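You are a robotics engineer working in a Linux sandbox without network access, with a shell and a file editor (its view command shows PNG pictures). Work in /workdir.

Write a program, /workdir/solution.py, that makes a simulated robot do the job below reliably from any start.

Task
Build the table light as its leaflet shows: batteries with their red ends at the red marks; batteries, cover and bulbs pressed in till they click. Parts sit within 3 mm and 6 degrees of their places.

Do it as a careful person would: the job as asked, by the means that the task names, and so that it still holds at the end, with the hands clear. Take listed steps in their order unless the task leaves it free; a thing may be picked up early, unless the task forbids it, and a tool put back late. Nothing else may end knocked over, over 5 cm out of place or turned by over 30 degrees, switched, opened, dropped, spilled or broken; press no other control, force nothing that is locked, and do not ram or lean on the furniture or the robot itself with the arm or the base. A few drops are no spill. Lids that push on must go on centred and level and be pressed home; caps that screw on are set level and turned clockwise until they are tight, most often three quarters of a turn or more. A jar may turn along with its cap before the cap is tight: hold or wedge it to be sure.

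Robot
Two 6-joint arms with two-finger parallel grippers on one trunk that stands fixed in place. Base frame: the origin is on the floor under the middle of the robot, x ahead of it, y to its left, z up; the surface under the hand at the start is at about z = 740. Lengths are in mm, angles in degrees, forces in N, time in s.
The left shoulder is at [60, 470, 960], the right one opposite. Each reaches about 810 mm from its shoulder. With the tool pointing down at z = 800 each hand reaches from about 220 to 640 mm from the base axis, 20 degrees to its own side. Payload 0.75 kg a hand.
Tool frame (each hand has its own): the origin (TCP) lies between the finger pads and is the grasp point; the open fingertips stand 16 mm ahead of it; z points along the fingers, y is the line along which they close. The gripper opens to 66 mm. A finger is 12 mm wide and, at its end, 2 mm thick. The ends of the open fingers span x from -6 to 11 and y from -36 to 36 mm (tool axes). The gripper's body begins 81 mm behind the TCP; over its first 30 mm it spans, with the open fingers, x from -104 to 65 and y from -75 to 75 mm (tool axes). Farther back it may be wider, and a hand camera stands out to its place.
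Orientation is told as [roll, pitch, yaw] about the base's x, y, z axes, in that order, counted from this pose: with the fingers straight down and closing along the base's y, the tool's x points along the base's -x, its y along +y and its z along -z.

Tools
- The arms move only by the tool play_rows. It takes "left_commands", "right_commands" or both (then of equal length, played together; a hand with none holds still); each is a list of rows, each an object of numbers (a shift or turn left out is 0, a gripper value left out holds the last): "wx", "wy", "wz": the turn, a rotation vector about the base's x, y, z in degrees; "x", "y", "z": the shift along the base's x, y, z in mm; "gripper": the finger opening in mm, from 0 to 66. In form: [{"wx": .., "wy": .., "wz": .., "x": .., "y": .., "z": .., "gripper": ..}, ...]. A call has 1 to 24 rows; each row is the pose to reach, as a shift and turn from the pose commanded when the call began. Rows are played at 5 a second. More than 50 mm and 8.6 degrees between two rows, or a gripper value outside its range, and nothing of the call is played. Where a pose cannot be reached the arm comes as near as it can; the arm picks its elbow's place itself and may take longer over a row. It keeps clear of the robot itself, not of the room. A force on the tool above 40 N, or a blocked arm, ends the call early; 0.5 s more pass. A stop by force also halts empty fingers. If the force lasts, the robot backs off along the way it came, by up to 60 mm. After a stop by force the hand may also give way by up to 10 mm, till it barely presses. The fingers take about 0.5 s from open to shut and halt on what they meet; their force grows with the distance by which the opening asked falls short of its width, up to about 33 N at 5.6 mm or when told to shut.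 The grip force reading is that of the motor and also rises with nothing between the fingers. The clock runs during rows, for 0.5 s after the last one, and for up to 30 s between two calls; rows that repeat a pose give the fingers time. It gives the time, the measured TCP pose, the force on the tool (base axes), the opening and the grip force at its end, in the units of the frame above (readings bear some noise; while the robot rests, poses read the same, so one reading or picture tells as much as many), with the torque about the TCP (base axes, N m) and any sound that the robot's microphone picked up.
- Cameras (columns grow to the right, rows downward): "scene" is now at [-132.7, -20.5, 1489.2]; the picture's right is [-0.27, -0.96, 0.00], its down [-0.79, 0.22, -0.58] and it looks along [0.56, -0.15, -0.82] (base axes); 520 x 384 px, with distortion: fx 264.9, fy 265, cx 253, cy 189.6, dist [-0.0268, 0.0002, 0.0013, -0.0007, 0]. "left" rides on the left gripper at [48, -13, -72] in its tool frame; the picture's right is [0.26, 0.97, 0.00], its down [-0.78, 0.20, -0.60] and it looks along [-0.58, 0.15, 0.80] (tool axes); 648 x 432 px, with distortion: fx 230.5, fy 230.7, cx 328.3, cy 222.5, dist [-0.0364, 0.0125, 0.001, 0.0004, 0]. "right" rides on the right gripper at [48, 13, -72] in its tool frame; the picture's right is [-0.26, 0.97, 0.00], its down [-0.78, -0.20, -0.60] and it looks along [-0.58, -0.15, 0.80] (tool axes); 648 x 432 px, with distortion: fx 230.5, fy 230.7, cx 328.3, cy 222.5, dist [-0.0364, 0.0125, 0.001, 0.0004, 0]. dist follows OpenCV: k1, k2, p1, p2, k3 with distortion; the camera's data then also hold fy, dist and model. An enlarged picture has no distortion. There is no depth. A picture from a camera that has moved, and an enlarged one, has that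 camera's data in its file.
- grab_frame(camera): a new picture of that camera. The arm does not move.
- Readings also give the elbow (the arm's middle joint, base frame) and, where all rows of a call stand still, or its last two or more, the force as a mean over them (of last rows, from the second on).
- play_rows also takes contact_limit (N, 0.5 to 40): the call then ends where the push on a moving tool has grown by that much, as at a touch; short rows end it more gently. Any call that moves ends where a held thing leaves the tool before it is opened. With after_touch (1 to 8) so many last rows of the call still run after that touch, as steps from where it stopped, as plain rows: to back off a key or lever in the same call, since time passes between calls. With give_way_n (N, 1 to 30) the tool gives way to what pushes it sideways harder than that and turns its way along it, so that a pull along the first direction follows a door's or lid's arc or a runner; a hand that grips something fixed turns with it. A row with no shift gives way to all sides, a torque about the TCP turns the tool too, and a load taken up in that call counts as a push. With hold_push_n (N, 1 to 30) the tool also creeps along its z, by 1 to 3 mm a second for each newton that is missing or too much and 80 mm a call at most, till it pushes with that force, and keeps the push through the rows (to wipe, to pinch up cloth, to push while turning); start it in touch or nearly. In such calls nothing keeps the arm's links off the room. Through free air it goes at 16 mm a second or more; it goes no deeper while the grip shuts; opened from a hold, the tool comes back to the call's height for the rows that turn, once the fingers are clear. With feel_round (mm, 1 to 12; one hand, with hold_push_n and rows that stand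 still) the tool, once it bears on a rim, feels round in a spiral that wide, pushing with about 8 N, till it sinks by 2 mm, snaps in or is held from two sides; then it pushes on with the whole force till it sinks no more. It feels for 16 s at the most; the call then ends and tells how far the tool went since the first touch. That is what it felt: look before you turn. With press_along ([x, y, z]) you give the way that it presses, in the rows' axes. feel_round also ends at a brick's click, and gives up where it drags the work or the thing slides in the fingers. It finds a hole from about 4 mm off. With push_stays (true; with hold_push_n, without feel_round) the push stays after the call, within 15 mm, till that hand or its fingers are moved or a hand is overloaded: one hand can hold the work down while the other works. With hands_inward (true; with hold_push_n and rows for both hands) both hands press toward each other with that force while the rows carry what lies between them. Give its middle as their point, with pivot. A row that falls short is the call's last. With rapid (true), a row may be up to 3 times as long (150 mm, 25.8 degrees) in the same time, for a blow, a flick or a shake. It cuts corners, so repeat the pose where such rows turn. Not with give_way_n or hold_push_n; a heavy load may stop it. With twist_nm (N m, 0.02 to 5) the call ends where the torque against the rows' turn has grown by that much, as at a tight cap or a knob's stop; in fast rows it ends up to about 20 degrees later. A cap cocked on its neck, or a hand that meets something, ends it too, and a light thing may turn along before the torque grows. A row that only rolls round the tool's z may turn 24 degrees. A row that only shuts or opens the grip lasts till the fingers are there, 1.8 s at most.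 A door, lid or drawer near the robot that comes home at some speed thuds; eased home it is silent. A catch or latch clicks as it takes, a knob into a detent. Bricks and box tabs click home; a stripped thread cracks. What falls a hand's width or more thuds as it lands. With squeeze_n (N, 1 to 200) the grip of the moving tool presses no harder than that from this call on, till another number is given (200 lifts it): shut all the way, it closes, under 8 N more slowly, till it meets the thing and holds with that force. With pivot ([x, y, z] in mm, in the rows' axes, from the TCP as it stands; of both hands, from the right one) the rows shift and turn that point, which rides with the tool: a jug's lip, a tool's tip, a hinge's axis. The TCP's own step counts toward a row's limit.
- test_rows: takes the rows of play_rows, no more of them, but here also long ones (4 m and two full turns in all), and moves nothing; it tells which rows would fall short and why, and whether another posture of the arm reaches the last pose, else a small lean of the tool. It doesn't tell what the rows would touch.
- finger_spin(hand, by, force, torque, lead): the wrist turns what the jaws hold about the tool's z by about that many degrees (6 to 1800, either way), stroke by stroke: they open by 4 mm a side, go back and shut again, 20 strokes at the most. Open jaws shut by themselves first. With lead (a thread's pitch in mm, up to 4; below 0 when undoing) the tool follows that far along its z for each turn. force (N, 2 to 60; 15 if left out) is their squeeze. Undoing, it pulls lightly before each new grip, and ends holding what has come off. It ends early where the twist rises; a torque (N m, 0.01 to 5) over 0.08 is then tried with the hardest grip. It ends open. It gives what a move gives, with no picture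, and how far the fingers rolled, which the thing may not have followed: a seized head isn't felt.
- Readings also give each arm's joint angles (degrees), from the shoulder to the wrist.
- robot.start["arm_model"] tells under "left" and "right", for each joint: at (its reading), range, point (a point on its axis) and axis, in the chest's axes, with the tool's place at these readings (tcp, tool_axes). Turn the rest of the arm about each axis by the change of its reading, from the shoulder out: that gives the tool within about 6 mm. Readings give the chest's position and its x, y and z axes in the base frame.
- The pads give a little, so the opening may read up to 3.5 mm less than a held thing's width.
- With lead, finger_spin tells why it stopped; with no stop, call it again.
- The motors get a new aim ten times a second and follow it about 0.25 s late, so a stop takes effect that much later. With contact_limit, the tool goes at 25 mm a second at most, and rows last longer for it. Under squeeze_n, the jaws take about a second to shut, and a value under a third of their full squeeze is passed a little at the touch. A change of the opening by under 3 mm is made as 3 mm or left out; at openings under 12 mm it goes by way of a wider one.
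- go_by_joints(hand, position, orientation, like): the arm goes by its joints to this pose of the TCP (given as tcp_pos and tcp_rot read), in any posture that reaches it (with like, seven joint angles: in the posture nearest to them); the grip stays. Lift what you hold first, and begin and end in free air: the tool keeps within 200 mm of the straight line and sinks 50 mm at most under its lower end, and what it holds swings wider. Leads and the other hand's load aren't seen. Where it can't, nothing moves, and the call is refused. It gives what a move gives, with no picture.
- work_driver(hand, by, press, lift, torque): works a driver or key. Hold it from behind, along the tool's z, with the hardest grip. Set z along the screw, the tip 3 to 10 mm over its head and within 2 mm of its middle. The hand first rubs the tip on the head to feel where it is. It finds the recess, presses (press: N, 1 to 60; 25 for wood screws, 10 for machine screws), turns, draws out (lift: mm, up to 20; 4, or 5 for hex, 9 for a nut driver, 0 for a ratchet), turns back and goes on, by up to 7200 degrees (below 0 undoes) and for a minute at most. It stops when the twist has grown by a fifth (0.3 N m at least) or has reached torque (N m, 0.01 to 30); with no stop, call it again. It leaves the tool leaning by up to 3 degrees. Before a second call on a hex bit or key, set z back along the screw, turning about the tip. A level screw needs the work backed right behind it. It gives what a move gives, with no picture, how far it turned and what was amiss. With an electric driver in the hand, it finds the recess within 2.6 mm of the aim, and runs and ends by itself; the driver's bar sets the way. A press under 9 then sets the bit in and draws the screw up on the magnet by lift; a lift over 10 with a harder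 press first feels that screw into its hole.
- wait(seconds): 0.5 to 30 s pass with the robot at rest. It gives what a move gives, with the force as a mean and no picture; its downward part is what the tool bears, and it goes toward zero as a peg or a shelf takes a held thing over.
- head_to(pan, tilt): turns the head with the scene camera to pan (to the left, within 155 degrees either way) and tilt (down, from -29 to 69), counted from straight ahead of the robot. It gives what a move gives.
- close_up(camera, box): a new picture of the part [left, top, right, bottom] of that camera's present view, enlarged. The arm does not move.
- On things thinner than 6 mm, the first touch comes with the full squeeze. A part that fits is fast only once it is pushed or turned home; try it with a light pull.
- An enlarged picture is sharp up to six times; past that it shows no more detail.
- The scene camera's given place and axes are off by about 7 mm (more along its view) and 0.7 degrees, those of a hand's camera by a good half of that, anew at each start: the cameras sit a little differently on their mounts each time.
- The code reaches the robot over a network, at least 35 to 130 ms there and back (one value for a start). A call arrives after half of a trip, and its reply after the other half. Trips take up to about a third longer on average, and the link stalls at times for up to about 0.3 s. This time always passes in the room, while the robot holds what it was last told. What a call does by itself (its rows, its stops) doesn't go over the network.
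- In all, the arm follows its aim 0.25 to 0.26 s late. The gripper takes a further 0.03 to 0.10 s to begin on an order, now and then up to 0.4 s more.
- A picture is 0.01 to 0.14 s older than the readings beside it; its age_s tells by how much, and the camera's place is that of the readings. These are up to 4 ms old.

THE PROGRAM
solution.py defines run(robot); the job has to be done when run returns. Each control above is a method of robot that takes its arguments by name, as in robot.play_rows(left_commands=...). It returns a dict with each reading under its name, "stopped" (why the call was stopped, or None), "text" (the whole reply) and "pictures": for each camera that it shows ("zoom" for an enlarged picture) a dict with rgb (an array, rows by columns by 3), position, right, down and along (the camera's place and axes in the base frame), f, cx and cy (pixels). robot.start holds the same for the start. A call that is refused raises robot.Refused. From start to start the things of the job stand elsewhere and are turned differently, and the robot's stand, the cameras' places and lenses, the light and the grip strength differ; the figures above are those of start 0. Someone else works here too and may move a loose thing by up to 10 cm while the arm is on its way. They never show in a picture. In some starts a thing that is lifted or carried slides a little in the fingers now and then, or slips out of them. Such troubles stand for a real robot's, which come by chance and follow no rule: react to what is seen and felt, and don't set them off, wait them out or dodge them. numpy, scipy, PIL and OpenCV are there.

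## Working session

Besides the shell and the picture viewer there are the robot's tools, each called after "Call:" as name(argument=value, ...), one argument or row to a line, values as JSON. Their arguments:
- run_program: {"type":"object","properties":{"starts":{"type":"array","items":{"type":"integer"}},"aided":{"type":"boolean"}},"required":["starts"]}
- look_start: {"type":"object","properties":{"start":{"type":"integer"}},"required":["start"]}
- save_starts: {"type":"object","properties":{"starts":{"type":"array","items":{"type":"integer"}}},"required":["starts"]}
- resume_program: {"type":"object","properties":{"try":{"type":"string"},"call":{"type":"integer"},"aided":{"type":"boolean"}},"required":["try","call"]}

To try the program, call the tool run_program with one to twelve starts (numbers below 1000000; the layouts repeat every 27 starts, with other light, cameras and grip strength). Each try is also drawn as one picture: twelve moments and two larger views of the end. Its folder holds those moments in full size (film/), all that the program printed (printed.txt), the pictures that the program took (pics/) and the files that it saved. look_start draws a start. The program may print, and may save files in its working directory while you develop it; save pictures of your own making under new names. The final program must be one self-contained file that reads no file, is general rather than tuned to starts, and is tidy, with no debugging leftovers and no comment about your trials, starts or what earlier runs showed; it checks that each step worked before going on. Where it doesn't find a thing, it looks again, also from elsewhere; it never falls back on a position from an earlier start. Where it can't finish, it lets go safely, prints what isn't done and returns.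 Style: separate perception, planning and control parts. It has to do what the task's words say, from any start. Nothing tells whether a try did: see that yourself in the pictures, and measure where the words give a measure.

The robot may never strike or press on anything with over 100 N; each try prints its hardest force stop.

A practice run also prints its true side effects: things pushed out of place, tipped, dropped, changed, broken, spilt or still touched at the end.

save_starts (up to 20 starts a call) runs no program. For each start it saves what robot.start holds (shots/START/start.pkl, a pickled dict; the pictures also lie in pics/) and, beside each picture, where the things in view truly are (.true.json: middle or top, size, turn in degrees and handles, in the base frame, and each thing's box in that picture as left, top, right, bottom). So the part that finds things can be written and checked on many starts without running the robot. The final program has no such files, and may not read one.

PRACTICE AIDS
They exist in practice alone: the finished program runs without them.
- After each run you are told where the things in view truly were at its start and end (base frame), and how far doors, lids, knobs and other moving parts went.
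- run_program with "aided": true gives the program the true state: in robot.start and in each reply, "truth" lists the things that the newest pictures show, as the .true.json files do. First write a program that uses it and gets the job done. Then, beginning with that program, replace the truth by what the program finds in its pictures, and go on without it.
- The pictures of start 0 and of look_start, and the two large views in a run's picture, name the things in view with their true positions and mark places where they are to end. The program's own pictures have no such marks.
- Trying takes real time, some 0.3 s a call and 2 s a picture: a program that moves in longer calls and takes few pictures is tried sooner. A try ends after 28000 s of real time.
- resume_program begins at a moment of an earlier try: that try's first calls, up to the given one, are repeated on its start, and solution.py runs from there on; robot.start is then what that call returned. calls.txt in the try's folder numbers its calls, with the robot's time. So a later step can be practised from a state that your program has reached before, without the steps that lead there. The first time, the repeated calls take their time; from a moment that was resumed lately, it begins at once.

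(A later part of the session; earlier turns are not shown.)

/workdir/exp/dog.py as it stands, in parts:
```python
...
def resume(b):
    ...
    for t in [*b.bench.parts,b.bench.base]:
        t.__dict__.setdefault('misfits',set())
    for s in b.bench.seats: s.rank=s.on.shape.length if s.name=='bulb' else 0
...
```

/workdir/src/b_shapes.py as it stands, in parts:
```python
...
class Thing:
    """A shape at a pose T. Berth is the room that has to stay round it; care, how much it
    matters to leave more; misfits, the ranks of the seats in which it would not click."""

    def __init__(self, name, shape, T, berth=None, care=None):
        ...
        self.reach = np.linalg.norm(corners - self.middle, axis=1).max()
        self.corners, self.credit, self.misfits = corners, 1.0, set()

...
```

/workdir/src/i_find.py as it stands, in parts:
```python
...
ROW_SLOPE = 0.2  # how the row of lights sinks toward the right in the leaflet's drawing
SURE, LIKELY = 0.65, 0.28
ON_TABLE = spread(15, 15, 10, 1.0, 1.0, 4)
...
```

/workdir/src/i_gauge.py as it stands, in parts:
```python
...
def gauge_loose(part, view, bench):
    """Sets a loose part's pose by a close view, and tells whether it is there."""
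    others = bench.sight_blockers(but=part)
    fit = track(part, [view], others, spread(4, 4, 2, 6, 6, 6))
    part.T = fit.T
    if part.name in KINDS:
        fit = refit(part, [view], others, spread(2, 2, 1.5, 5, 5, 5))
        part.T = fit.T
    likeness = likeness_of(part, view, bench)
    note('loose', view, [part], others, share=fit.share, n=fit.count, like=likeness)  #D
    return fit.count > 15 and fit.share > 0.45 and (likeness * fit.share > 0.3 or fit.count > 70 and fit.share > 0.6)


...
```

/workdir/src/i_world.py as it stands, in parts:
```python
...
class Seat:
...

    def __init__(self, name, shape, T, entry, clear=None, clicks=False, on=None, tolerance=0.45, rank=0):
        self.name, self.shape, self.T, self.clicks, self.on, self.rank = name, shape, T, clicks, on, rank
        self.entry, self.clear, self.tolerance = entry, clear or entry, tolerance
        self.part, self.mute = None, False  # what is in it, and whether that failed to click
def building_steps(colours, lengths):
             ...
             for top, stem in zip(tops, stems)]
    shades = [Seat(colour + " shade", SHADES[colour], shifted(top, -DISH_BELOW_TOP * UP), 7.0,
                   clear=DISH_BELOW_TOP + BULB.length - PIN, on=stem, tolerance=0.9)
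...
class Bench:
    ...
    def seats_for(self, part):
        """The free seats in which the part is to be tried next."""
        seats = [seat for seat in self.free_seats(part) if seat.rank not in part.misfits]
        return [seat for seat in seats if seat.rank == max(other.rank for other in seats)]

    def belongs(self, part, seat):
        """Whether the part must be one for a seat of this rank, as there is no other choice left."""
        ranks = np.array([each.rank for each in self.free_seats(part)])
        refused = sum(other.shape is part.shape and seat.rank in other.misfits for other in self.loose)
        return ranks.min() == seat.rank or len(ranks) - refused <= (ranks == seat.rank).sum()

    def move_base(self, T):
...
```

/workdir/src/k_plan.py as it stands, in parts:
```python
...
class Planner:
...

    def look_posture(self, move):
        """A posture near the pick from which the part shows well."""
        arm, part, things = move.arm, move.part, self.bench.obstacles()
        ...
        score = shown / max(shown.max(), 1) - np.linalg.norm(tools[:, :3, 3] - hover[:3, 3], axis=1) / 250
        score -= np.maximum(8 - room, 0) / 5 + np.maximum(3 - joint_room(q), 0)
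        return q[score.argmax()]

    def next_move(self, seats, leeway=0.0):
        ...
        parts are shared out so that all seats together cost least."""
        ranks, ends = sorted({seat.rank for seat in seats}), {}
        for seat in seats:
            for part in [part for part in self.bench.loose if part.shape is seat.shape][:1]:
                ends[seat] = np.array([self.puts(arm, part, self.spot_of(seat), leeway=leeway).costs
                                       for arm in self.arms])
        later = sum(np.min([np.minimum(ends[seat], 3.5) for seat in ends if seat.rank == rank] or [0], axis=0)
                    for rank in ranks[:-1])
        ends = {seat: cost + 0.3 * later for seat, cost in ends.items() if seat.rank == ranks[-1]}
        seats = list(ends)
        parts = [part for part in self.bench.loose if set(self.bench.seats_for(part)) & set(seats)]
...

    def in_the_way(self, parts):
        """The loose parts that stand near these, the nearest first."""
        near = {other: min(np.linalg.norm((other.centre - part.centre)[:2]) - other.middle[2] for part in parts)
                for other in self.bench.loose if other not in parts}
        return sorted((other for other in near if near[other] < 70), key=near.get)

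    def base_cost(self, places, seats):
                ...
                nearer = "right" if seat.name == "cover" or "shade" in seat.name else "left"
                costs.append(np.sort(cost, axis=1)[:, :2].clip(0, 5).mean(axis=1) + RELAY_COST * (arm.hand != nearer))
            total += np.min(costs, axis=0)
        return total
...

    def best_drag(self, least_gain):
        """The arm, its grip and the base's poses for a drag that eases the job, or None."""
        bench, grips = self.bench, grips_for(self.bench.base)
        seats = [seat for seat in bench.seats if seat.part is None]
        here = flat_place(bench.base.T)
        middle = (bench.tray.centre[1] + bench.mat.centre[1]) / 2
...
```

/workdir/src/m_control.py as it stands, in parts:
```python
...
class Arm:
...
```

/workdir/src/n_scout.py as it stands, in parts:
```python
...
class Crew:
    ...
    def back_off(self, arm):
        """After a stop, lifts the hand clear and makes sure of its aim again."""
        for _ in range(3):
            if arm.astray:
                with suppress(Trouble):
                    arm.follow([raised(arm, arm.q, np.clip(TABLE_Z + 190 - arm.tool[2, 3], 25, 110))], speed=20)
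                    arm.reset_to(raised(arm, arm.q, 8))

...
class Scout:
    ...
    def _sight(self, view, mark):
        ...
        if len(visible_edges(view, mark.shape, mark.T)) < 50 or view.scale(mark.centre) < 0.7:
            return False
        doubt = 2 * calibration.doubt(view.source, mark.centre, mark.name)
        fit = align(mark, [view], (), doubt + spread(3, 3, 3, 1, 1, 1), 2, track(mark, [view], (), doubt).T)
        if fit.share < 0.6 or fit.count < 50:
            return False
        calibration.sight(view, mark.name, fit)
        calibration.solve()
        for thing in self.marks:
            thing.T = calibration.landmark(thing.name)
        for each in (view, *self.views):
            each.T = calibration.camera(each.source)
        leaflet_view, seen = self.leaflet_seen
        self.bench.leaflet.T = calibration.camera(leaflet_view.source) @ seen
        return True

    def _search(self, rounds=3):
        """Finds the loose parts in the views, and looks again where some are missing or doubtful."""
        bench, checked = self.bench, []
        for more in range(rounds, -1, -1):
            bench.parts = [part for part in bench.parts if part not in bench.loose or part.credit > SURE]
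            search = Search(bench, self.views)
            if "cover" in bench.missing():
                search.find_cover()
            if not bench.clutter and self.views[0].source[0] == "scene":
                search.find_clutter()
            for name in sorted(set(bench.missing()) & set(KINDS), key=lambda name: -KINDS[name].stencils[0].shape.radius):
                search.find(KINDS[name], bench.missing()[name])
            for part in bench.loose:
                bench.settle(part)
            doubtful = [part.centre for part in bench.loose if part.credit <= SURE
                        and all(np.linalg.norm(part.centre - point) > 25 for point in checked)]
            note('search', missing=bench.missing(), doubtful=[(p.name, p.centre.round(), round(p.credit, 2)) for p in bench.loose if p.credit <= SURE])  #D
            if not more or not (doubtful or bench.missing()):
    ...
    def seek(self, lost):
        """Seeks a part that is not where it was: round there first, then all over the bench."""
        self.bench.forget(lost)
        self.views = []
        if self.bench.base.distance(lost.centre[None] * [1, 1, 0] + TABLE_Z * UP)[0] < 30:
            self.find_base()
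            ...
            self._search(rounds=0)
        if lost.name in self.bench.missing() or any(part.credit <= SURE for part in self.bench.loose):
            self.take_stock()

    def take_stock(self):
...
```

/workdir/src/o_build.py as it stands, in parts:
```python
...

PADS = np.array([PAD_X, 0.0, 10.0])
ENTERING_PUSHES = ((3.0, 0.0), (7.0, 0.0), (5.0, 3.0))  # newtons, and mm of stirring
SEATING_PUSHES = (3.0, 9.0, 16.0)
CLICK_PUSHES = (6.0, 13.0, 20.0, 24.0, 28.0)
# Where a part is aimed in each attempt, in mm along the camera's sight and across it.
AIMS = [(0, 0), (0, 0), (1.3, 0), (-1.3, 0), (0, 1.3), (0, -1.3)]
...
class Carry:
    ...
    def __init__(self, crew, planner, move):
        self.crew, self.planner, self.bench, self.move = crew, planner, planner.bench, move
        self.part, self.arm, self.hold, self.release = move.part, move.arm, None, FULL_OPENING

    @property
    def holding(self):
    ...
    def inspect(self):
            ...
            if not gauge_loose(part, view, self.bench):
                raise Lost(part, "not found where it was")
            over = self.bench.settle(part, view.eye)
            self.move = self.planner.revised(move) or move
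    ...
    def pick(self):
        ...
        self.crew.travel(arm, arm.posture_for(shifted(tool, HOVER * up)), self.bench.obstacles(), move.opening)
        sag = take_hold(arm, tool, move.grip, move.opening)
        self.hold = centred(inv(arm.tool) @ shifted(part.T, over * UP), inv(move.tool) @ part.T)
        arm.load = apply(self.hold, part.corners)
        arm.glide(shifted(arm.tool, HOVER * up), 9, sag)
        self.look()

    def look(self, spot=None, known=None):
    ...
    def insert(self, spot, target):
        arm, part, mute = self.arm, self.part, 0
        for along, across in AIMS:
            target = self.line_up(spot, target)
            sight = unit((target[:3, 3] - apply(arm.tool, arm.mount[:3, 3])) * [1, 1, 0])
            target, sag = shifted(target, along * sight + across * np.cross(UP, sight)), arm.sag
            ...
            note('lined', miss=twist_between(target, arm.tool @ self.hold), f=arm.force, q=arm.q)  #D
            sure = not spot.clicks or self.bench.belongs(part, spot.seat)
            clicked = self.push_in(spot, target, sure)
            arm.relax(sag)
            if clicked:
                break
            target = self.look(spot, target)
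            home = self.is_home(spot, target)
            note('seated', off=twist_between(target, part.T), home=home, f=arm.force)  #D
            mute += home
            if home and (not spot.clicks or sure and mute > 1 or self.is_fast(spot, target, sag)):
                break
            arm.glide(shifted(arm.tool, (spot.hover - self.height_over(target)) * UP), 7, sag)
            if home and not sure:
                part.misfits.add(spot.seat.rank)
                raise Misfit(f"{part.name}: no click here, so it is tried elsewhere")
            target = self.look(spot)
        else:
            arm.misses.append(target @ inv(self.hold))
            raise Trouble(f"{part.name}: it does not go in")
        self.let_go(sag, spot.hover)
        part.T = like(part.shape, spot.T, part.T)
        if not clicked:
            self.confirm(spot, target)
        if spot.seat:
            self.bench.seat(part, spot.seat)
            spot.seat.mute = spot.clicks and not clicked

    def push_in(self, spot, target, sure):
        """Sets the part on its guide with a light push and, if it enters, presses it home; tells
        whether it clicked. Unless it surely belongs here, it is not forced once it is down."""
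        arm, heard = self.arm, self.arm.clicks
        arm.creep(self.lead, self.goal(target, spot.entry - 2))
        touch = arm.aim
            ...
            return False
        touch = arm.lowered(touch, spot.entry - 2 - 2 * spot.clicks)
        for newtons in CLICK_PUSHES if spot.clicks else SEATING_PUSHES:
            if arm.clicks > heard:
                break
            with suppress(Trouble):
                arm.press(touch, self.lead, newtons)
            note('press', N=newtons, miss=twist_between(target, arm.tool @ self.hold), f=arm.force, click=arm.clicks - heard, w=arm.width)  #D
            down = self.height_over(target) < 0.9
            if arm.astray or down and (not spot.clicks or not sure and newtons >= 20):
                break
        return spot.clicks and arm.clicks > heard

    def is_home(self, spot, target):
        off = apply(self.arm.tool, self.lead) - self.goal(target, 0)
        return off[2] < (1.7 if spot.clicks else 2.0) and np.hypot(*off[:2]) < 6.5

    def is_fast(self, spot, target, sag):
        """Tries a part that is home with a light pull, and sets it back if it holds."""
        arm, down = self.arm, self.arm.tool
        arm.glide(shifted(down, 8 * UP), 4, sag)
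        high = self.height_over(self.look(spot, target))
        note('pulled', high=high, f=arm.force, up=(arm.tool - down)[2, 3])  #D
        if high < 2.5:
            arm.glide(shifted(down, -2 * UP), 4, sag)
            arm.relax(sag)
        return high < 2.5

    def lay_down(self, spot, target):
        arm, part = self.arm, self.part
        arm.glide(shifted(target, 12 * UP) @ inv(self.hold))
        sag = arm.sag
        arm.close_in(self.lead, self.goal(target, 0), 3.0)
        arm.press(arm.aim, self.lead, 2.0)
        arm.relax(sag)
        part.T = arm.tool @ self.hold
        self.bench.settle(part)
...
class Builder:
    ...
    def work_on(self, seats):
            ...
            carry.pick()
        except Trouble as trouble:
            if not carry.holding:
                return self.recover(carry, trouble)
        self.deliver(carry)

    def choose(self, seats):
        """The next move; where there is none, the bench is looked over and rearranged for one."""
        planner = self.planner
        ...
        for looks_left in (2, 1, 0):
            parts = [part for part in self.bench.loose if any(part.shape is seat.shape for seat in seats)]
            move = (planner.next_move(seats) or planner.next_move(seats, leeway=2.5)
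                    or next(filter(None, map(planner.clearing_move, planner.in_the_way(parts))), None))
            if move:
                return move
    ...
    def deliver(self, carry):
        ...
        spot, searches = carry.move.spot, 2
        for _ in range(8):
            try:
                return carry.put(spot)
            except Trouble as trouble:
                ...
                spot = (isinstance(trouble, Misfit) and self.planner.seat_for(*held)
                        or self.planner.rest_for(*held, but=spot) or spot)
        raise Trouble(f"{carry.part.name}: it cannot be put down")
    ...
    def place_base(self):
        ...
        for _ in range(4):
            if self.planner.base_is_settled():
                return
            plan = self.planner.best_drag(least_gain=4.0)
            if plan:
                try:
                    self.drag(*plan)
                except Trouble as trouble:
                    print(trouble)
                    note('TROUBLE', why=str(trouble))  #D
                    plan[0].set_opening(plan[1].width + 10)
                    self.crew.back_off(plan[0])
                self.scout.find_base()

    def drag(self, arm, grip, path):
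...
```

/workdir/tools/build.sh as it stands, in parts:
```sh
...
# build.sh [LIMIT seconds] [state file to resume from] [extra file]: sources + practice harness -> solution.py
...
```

```bash
cd /workdir; cat > /tmp/e1.py <<'E'
exec(open('tools/sub.py').read())
sub('src/b_shapes.py',
('''    matters to leave more; misfits, the ranks of the seats in which it would not click."""''',
 '''    matters to leave more; credit, how surely it is there; refusals, how often it would not click
    in seats of each rank."""'''),
("self.corners, self.credit, self.misfits = corners, 1.0, set()","self.corners, self.credit, self.refusals = corners, 1.0, Counter()"))
sub('src/i_world.py',
('''        seats = [seat for seat in self.free_seats(part) if seat.rank not in part.misfits]
        return [seat for seat in seats if seat.rank == max(other.rank for other in seats)]

    def belongs(self, part, seat):
        """Whether the part must be one for a seat of this rank, as there is no other choice left."""
        ranks = np.array([each.rank for each in self.free_seats(part)])
        refused = sum(other.shape is part.shape and seat.rank in other.misfits for other in self.loose)
        return ranks.min() == seat.rank or len(ranks) - refused <= (ranks == seat.rank).sum()
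''','''        turns = {seat: (part.refusals[seat.rank], -seat.rank) for seat in self.free_seats(part)}
        return [seat for seat in turns if turns[seat] == min(turns.values())]

    def has_choice(self, part, seat):
        """Whether a seat of another rank is free in which the part has not been tried."""
        return any(other.rank != seat.rank and not part.refusals[other.rank] for other in self.free_seats(part))
'''),
('''    def __init__(self, name, shape, T, entry, clear=None, clicks=False, on=None, tolerance=0.45, rank=0):
        self.name, self.shape, self.T, self.clicks, self.on, self.rank = name, shape, T, clicks, on, rank
''','''    def __init__(self, name, shape, T, entry, clear=None, clicks=False, on=None, tolerance=0.45, rank=0):
        self.name, self.shape, self.T, self.clicks, self.on, self.rank = name, shape, T, clicks, on, rank
'''),
("shifted(top, -DISH_BELOW_TOP * UP), 7.0,","shifted(top, (1 - DISH_BELOW_TOP) * UP), 6.0,"))
sub('src/i_gauge.py',
('''    others = bench.sight_blockers(but=part)
    fit = track(part, [view], others, spread(4, 4, 2, 6, 6, 6))
    part.T = fit.T
    if part.name in KINDS:
        fit = refit(part, [view], others, spread(2, 2, 1.5, 5, 5, 5))
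        part.T = fit.T
    likeness = likeness_of(part, view, bench)
    note('loose', view, [part], others, share=fit.share, n=fit.count, like=likeness)  #D
    return fit.count > 15 and fit.share > 0.45 and (likeness * fit.share > 0.3 or fit.count > 70 and fit.share > 0.6)
''','''    others, before = bench.sight_blockers(but=part), part.T
    fit = track(part, [view], others, spread(4, 4, 2, 6, 6, 6))
    part.T = fit.T
    if part.name in KINDS:
        fit = refit(part, [view], others, spread(2, 2, 1.5, 5, 5, 5))
        part.T = fit.T
    likeness = likeness_of(part, view, bench)
    note('loose', view, [part], others, share=fit.share, n=fit.count, like=likeness)  #D
    shown = fit.share > 0.45 and likeness * fit.share > 0.3 or fit.count > 70 and fit.share > 0.6
    if fit.count > 15 and (shown or part.credit >= FOUND_AGAIN and fit.share > 0.35):
        return True
    part.T = before
    return False
'''))
sub('src/i_find.py',("SURE, LIKELY = 0.65, 0.28","FOUND_AGAIN, SURE, TRUSTED, LIKELY = 2.0, 0.65, 0.47, 0.28  # grades of a part's credit"))
sub('src/n_scout.py',
('''            bench.parts = [part for part in bench.parts if part not in bench.loose or part.credit > SURE]
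''','''            bench.parts = [part for part in bench.parts if part not in bench.loose or part.credit > TRUSTED
                           or not any(view.shows(part.centre).any() for view in self.views)]
'''),
("for part in bench.loose if part.credit <= SURE\n","for part in bench.loose if part.credit <= TRUSTED\n"),
("doubtful=[(p.name, p.centre.round(), round(p.credit, 2)) for p in bench.loose if p.credit <= SURE]","doubtful=' '.join(f'{p.name[:6]}{p.centre[:2].round()}{p.credit:.2f}' for p in bench.loose if p.credit <= .55)"),
('''        if lost.name in self.bench.missing() or any(part.credit <= SURE for part in self.bench.loose):
            self.take_stock()
''','''        if lost.name in self.bench.missing() or any(part.credit <= TRUSTED for part in self.bench.loose
                                                    if part not in known):
            self.take_stock()
        for part in self.bench.loose:
            if part.shape is lost.shape and np.linalg.norm(part.centre - lost.centre) < 12:
                part.credit, part.refusals = FOUND_AGAIN, lost.refusals
'''),
('''        self.bench.forget(lost)
        self.views = []
''','''        self.bench.forget(lost)
        self.views, known = [], self.bench.loose
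'''))
sub('src/k_plan.py',
('''    def look_posture(self, move):
        """A posture near the pick from which the part shows well."""''','''    def look_posture(self, move, failed=()):
        """A posture near the pick from which the part shows well, unlike those that have failed."""'''),
('''        score -= np.maximum(8 - room, 0) / 5 + np.maximum(3 - joint_room(q), 0)
''','''        score -= np.maximum(8 - room, 0) / 5 + np.maximum(3 - joint_room(q), 0)
        score -= sum(np.exp(-np.abs(q - other).max(axis=1) / 10) for other in failed)
'''),
('''        ranks, ends = sorted({seat.rank for seat in seats}), {}
        for seat in seats:
            for part in [part for part in self.bench.loose if part.shape is seat.shape][:1]:
                ends[seat] = np.array([self.puts(arm, part, self.spot_of(seat), leeway=leeway).costs
                                       for arm in self.arms])
        later = sum(np.min([np.minimum(ends[seat], 3.5) for seat in ends if seat.rank == rank] or [0], axis=0)
                    for rank in ranks[:-1])
        ends = {seat: cost + 0.3 * later for seat, cost in ends.items() if seat.rank == ranks[-1]}
''','''        wanted = [seat.rank for part in self.bench.loose for seat in self.bench.seats_for(part) if seat in seats]
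        rank, ends = max(wanted, default=None), {}
        for seat in seats:
            for part in [part for part in self.bench.loose if part.shape is seat.shape][:1]:
                ends[seat] = np.array([self.puts(arm, part, self.spot_of(seat), leeway=leeway).costs
                                       for arm in self.arms])
        later = sum(np.min([np.minimum(ends[seat], 3.5) for seat in ends if seat.rank == other], axis=0)
                    for other in {seat.rank for seat in ends} - {rank})
        ends = {seat: cost + 0.3 * later for seat, cost in ends.items() if seat.rank == rank}
'''),
('''    def in_the_way(self, parts):
        """The loose parts that stand near these, the nearest first."""
        near = {other: min(np.linalg.norm((other.centre - part.centre)[:2]) - other.middle[2] for part in parts)
                for other in self.bench.loose if other not in parts}
        return sorted((other for other in near if near[other] < 70), key=near.get)
''','''    def in_the_way(self, seats):
        """The loose things that stand near the seats or the parts for them, the nearest first."""
        parts = [part for part in self.bench.loose if any(part.shape is seat.shape for seat in seats)]
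        points = np.array([part.centre for part in parts] + [self.spot_of(seat).T[:3, 3] for seat in seats])
        near = {other: np.linalg.norm((points - other.centre)[:, :2], axis=1).min() - other.middle[2]
                for other in self.bench.loose if parts and other not in parts}
        return sorted((other for other in near if near[other] < 70), key=near.get)
'''),
('''                costs.append(np.sort(cost, axis=1)[:, :2].clip(0, 5).mean(axis=1) + RELAY_COST * (arm.hand != nearer))
''','''                relay = RELAY_COST * (arm.hand != nearer) * (1 + (seat.name == "cover"))
                costs.append(np.sort(cost, axis=1)[:, :2].clip(0, 6).mean(axis=1) + relay)
'''),
('''    def best_drag(self, least_gain):
        """The arm, its grip and the base's poses for a drag that eases the job, or None."""
        bench, grips = self.bench, grips_for(self.bench.base)
        seats = [seat for seat in bench.seats if seat.part is None]
''','''    def best_drag(self, least_gain, urgent=()):
        """The arm, its grip and the base's poses for a drag that eases the job, or None. Seats
        that are urgent count threefold."""
        bench, grips = self.bench, grips_for(self.bench.base)
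        seats = [seat for seat in bench.seats if seat.part is None] + 2 * list(urgent)
'''))
sub('src/o_build.py',
('''SEATING_PUSHES = (3.0, 9.0, 16.0)
CLICK_PUSHES = (6.0, 13.0, 20.0, 24.0, 28.0)
''','''SEATING_PUSHES = (3.0, 8.0, 15.0)
CLICK_PUSHES = (6.0, 13.0, 19.0, 24.0)
TOP_PUSHES = (8.0, 20.0, 29.0)
# For a push on a part's top: how far below that the fingers' ends meet it, and their opening.
TOP_GRIPS = {"battery": (-1.0, 6.0), "cover": (-2.0, 12.0), "bulb": (9.0, 0.0)}
'''),
('''        self.part, self.arm, self.hold, self.release = move.part, move.arm, None, FULL_OPENING
''','''        self.part, self.arm, self.hold, self.release = move.part, move.arm, None, FULL_OPENING
        self.origin = None  # the spot from which the part was taken
'''),
('''        for _ in range(3):
            move, part = self.move, self.part
            self.arm = arm = move.arm
            self.crew.travel(arm, self.planner.look_posture(move), self.bench.obstacles(), FULL_OPENING)
''','''        failed = []
        for _ in range(4):
            move, part = self.move, self.part
            self.arm = arm = move.arm
            self.crew.travel(arm, self.planner.look_posture(move, failed), self.bench.obstacles(), FULL_OPENING)
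'''),
('''                raise Lost(part, "not found where it was")
            over''','''                if failed:
                    raise Lost(part, "not found where it was")
                failed.append(arm.q)
                continue
            over'''),
('''        sag = take_hold(arm, tool, move.grip, move.opening)
        self.hold = centred(inv(arm.tool) @ shifted(part.T, over * UP), inv(move.tool) @ part.T)
        arm.load = apply(self.hold, part.corners)
        arm.glide(shifted(arm.tool, HOVER * up), 9, sag)
        self.look()
''','''        self.origin = Spot(part.T)
        sag = self.take(shifted(part.T, over * UP), inv(move.tool) @ part.T, move.opening)
        arm.glide(shifted(arm.tool, HOVER * up), 9, sag)
        self.look()

    def take(self, T, hold, opening):
        """Grips the part, which is at T, so that it sits about as planned; gives the joints' sag."""
        sag = take_hold(self.arm, T @ inv(hold), self.move.grip, opening)
        self.hold = centred(inv(self.arm.tool) @ T, hold)
        self.arm.load = apply(self.hold, self.part.corners)
        return sag
'''),
('''        arm, part, mute = self.arm, self.part, 0
        for along, across in AIMS:
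            target = self.line_up(spot, target)
''','''        arm, part, heard = self.arm, self.part, self.arm.clicks
        for along, across in AIMS:
            target = self.line_up(spot, target)
'''),
('''            sure = not spot.clicks or self.bench.belongs(part, spot.seat)
            clicked = self.push_in(spot, target, sure)
            arm.relax(sag)
            if clicked:
                break
            target = self.look(spot, target)
            home = self.is_home(spot, target)
            note('seated', off=twist_between(target, part.T), home=home, f=arm.force)  #D
            mute += home
            if home and (not spot.clicks or sure and mute > 1 or self.is_fast(spot, target, sag)):
                break
            arm.glide(shifted(arm.tool, (spot.hover - self.height_over(target)) * UP), 7, sag)
            if home and not sure:
                part.misfits.add(spot.seat.rank)
                raise Misfit(f"{part.name}: no click here, so it is tried elsewhere")
            target = self.look(spot)
        else:
            arm.misses.append(target @ inv(self.hold))
            raise Trouble(f"{part.name}: it does not go in")
        self.let_go(sag, spot.hover)
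        part.T = like(part.shape, spot.T, part.T)
        if not clicked:
            self.confirm(spot, target)
        if spot.seat:
            self.bench.seat(part, spot.seat)
            spot.seat.mute = spot.clicks and not clicked

    def push_in(self, spot, target, sure):
        """Sets the part on its guide with a light push and, if it enters, presses it home; tells
        whether it clicked. Unless it surely belongs here, it is not forced once it is down."""
        arm, heard = self.arm, self.arm.clicks
''','''            hold = self.hold
            self.push_in(spot, target, heard)
            arm.relax(sag)
            if spot.clicks and arm.clicks > heard:
                break
            target = self.look(spot, target)
            note('seated', off=twist_between(target, part.T), home=self.is_within(target, HOME), f=arm.force)  #D
            misfit = spot.clicks and self.is_within(target, 0.8) and self.bench.has_choice(part, spot.seat)
            if spot.clicks and not misfit and self.is_within(target, spot.entry - 3):
                self.push_on_top(sag)
                if arm.clicks > heard:
                    break
                self.take(part.T, hold, self.release)
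                target = self.look(spot, target)
            home = self.is_within(target, HOME)
            if home and (not spot.clicks or part.refusals[spot.seat.rank] > 1):
                break
            arm.glide(shifted(arm.tool, (spot.hover - self.height_over(target)) * UP), 7, sag)
            if home:
                part.refusals[spot.seat.rank] += 1
                raise Misfit(f"{part.name}: no click here, so it is tried elsewhere")
            target = self.look(spot)
        else:
            arm.misses.append(target @ inv(self.hold))
            raise Trouble(f"{part.name}: it does not go in")
        self.let_go(sag, spot.hover)
        part.T = like(part.shape, spot.T, part.T)
        clicked = spot.clicks and arm.clicks > heard
        if not clicked:
            self.confirm(spot, target)
        if spot.seat:
            self.bench.seat(part, spot.seat)
            spot.seat.mute = spot.clicks and not clicked

    def push_in(self, spot, target, heard):
        """Sets the part on its guide with a light push and, if it enters, presses it home: till it
        is down or, if it is to click, till more clicks are heard or it slides in the fingers."""
        arm = self.arm
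'''),
('''        else:
            return False
        touch = arm.lowered(touch, spot.entry - 2 - 2 * spot.clicks)
        for newtons in CLICK_PUSHES if spot.clicks else SEATING_PUSHES:
            if arm.clicks > heard:
                break
            with suppress(Trouble):
                arm.press(touch, self.lead, newtons)
            note('press', N=newtons, miss=twist_between(target, arm.tool @ self.hold), f=arm.force, click=arm.clicks - heard, w=arm.width)  #D
            down = self.height_over(target) < 0.9
            if arm.astray or down and (not spot.clicks or not sure and newtons >= 20):
                break
        return spot.clicks and arm.clicks > heard

    def is_home(self, spot, target):
        off = apply(self.arm.tool, self.lead) - self.goal(target, 0)
        return off[2] < (1.7 if spot.clicks else 2.0) and np.hypot(*off[:2]) < 6.5

    def is_fast(self, spot, target, sag):
        """Tries a part that is home with a light pull, and sets it back if it holds."""
        arm, down = self.arm, self.arm.tool
        arm.glide(shifted(down, 8 * UP), 4, sag)
        high = self.height_over(self.look(spot, target))
        note('pulled', high=high, f=arm.force, up=(arm.tool - down)[2, 3])  #D
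        if high < 2.5:
            arm.glide(shifted(down, -2 * UP), 4, sag)
            arm.relax(sag)
        return high < 2.5
''','''        else:
            return
        touch = arm.lowered(touch, spot.entry - 2 - 2 * spot.clicks)
        with suppress(Trouble):
            for newtons in CLICK_PUSHES if spot.clicks else SEATING_PUSHES:
                if spot.clicks and arm.clicks > heard:
                    break
                arm.press(touch, self.lead, newtons)
                note('press', N=newtons, miss=twist_between(target, arm.tool @ self.hold), f=arm.force, click=arm.clicks - heard, w=arm.width)  #D
                if self.height_over(target) < (-1.0 * (newtons > 15) - 9 * (newtons < 15) if spot.clicks else 1.3):
                    break

    def push_on_top(self, sag):
        """Lets go of the part and presses on its top till it clicks, as the pads' friction alone
        may be too weak for that."""
        arm, heard = self.arm, self.arm.clicks
        below_top, opening = TOP_GRIPS[self.part.name]
        rise = apply(self.part.T, self.part.corners)[:, 2].max() - below_top - apply(arm.tool, FINGER_SKIN)[:, 2].min()
        tool = shifted(self.part.T @ inv(self.hold), rise * UP)
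        self.let_go(sag, rise + 9)
        arm.close_in(PADS, apply(tool, PADS), 1.0)
        arm.set_opening(opening)
        touch = arm.aim
        with suppress(Trouble):
            for newtons in TOP_PUSHES:
                if arm.clicks == heard:
                    arm.press(touch, PADS, newtons)
                    note('top', N=newtons, off=twist_between(tool, arm.tool), f=arm.force, click=arm.clicks - heard, w=arm.width)  #D
        arm.relax(sag)

    def is_within(self, target, height):
        """Whether the part is in its guide, and lower over the target than that."""
        off = apply(self.arm.tool, self.lead) - self.goal(target, 0)
        return off[2] < height and np.hypot(*off[:2]) < 8
'''),
("PADS = np.array([PAD_X, 0.0, 10.0])\n","PADS = np.array([PAD_X, 0.0, 10.0])\nHOME = 2.1  # how far over its place a part may be seen when it is down\n"),
('''        self.deliver(carry)

    def choose''','''        self.deliver(carry)
        self.crew.back_off(carry.arm)

    def choose'''),
('''            parts = [part for part in self.bench.loose if any(part.shape is seat.shape for seat in seats)]
            move = (planner.next_move(seats) or planner.next_move(seats, leeway=2.5)
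                    or next(filter(None, map(planner.clearing_move, planner.in_the_way(parts))), None))
''','''            move = planner.next_move(seats) or planner.next_move(seats, leeway=2.5)
            if not move and self.move_base(planner.best_drag(1.0, urgent=seats)):
                move = planner.next_move(seats)
            move = move or next(filter(None, map(planner.clearing_move, planner.in_the_way(seats))), None)
'''),
('''                        or self.planner.rest_for(*held, but=spot) or spot)''','''                        or self.planner.rest_for(*held, but=spot) or carry.origin)'''),
("        for _ in range(8):\n            try:\n                return carry.put","        for _ in range(10):\n            try:\n                return carry.put"),
('''            if self.planner.base_is_settled():
                return
            plan = self.planner.best_drag(least_gain=4.0)
            if plan:
                try:
                    self.drag(*plan)
                except Trouble as trouble:
                    print(trouble)
                    note('TROUBLE', why=str(trouble))  #D
                    plan[0].set_opening(plan[1].width + 10)
                    self.crew.back_off(plan[0])
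                self.scout.find_base()
''','''            if self.planner.base_is_settled() or not self.move_base(self.planner.best_drag(4.0)):
                return

    def move_base(self, plan):
        """Drags the base by the plan and finds it again; tells whether there was a plan."""
        if plan is None:
            return False
        arm, grip, path = plan
        try:
            self.drag(arm, grip, path)
        except Trouble as trouble:
            print(trouble)
            note('TROUBLE', why=str(trouble))  #D
            arm.set_opening(grip.width + 10)
            self.crew.back_off(arm)
        self.scout.find_base()
        return True
'''),
('''    except Trouble as trouble:
        print("Stopped:", trouble)
''','''    except Exception as fault:
        print("Stopped:", fault)
        import traceback; traceback.print_exc() if not isinstance(fault, Trouble) else None  #D
'''))
E
python3 /tmp/e1.py; sed -n 1,30p src/a_geom.py
```

```text
from contextlib import suppress

import cv2
import numpy as np
from scipy.linalg import block_diag
from scipy.optimize import linear_sum_assignment
from scipy.spatial import ConvexHull, cKDTree
from scipy.spatial.transform import Rotation

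UP = np.array([0.0, 0.0, 1.0])


def unit(v):
    v = np.asarray(v, float)
    return v / np.maximum(np.linalg.norm(v, axis=-1, keepdims=True), 1e-12)


def rot(vec):
    """Rotation matrix of a rotation vector in degrees."""
    return cv2.Rodrigues(np.radians(np.asarray(vec, float)))[0]


def rotvec(R):
    return np.degrees(Rotation.from_matrix(R).as_rotvec())


def pose(R=np.eye(3), p=(0, 0, 0)):
    R, p = np.asarray(R, float), np.asarray(p, float)
    T = np.zeros(np.broadcast_shapes(R.shape[:-2], p.shape[:-1]) + (4, 4))
    T[..., :3, :3], T[..., :3, 3], T[..., 3, 3] = R, p, 1
```

```bash
cd /workdir; cat > /tmp/e2.py <<'E'
exec(open('tools/sub.py').read())
sub('src/a_geom.py',("from contextlib import suppress\n","from collections import Counter\nfrom contextlib import suppress\n"))
sub('src/o_build.py',
("(-1.0 * (newtons > 15) - 9 * (newtons < 15) if spot.clicks else 1.3)","(-1.0 if spot.clicks else 1.3)"),
('''w=arm.width)  #D
        arm.relax(sag)

    def is_within''','''w=arm.width)  #D
        arm.relax(sag)
        arm.set_opening(self.release)

    def is_within'''))
sub('exp/dog.py',("t.__dict__.setdefault('misfits',set())","t.__dict__.setdefault('refusals',Counter())"))
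E
python3 /tmp/e2.py; cat > /tmp/t8.py <<'E'
exec(open('/workdir/tools/show.py').read().replace("__name__=='__main__'","False"))
import time
for r,st in (('027_15',44),('027_3',None),('027_7',None)):
    b=unpack(sorted(_g.glob(rundir(r)+'/dbg/state_*.pkl'),key=lambda s:int(s.split('_')[-1][:-4]))[0])
    for t in b.bench.parts: t.refusals=Counter()
    sc=b.scout
    for arm in b.crew.arms:
        mat=sc._side_of(arm)[0]; t=time.time()
        q = np.vstack([sc._viewpoints(arm, apply(mat.T, (x, y, 0)), 235, 40) for x in (-70, 0, 70) for y in (-60, 60)])
        eyes = (arm.tool_at(q) @ arm.mount)[:, None, :3, 3]
        rays = apply(arm.tool_at(q), JAWS.marks[::10, :3]) - eyes
        behind = eyes + rays * (eyes[..., 2:] - TABLE_Z) / np.maximum(-rays[..., 2:], 1)
        costs = outside_by(np.abs(apply(inv(mat.T), behind)[..., :2]) - (150, 105)).clip(0).mean(axis=1)
        print(r,arm.hand,len(q),np.sort(costs)[[0,5,20,50]].round(1),round(time.time()-t,1))
    t=time.time(); b.planner.base_weighed=None; d=b.planner.best_drag(4.); print(d and (d[0].hand,flat_place(d[2][0]),flat_place(d[2][-1])))
    for step in b.steps:
        m=b.planner.next_move(step); print(m and (m.part.name,round(m.cost,1)),len(b.planner.in_the_way(step)),end=' ') if not step[0].on else 0
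    print(time.time()-t)
E
python3 /tmp/t8.py && MAXBAD=8 tools/build.sh 4200 && echo built
```

```text
027_15 left 813 [ 3.4  6.5 11.2 18.1] 0.5
027_15 right 632 [ 1.1  4.8  8.3 16.1] 0.4
None
('battery', np.float64(1.1)) 5 None 0 ('stem', np.float64(0.1)) 5 18.790253400802612
027_3 left 573 [ 1.1  3.9  6.9 15. ] 0.4
027_3 right 787 [ 4.7  9.4 18.5 29.6] 0.3
('left', array([ 560.58,   17.44, -177.95]), array([ 474.  ,   18.78, -162.95]))
('battery', np.float64(1.4)) 3 None 0 ('stem', np.float64(0.1)) 3 11.277992963790894
027_7 left 757 [ 1.3  3.6  6.9 15. ] 0.7
027_7 right 900 [ 4.4  7.6 13.3 20.4] 0.4
None
('battery', np.float64(0.8)) 3 ('cover', np.float64(0.3)) 1 ('stem', np.float64(0.1)) 3 18.615928411483765
built
```

```bash
cd /workdir; cat > /tmp/t6.py <<'E'
exec(open('/workdir/tools/show.py').read().replace("__name__=='__main__'","False"))
b=unpack(rundir('027_15')+'/dbg/state_115.pkl')
for t in b.bench.parts: t.refusals=Counter()
bench=b.bench; pl=b.planner; seat=bench.seats[2]
for g,u in ((4.,()),(1.,[seat])):
    d=pl.best_drag(g,u); print(d and (d[0].hand,flat_place(d[2][-1])))
bench.move_base(d[2][-1]); m=pl.next_move([seat]); print(m and (m.cost,m.arm.hand))
E
python3 /tmp/t6.py
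```

```text
None
('left', array([ 426.  ,  -33.63, -170.24]))
(np.float64(0.6723556755604188), 'right')
```

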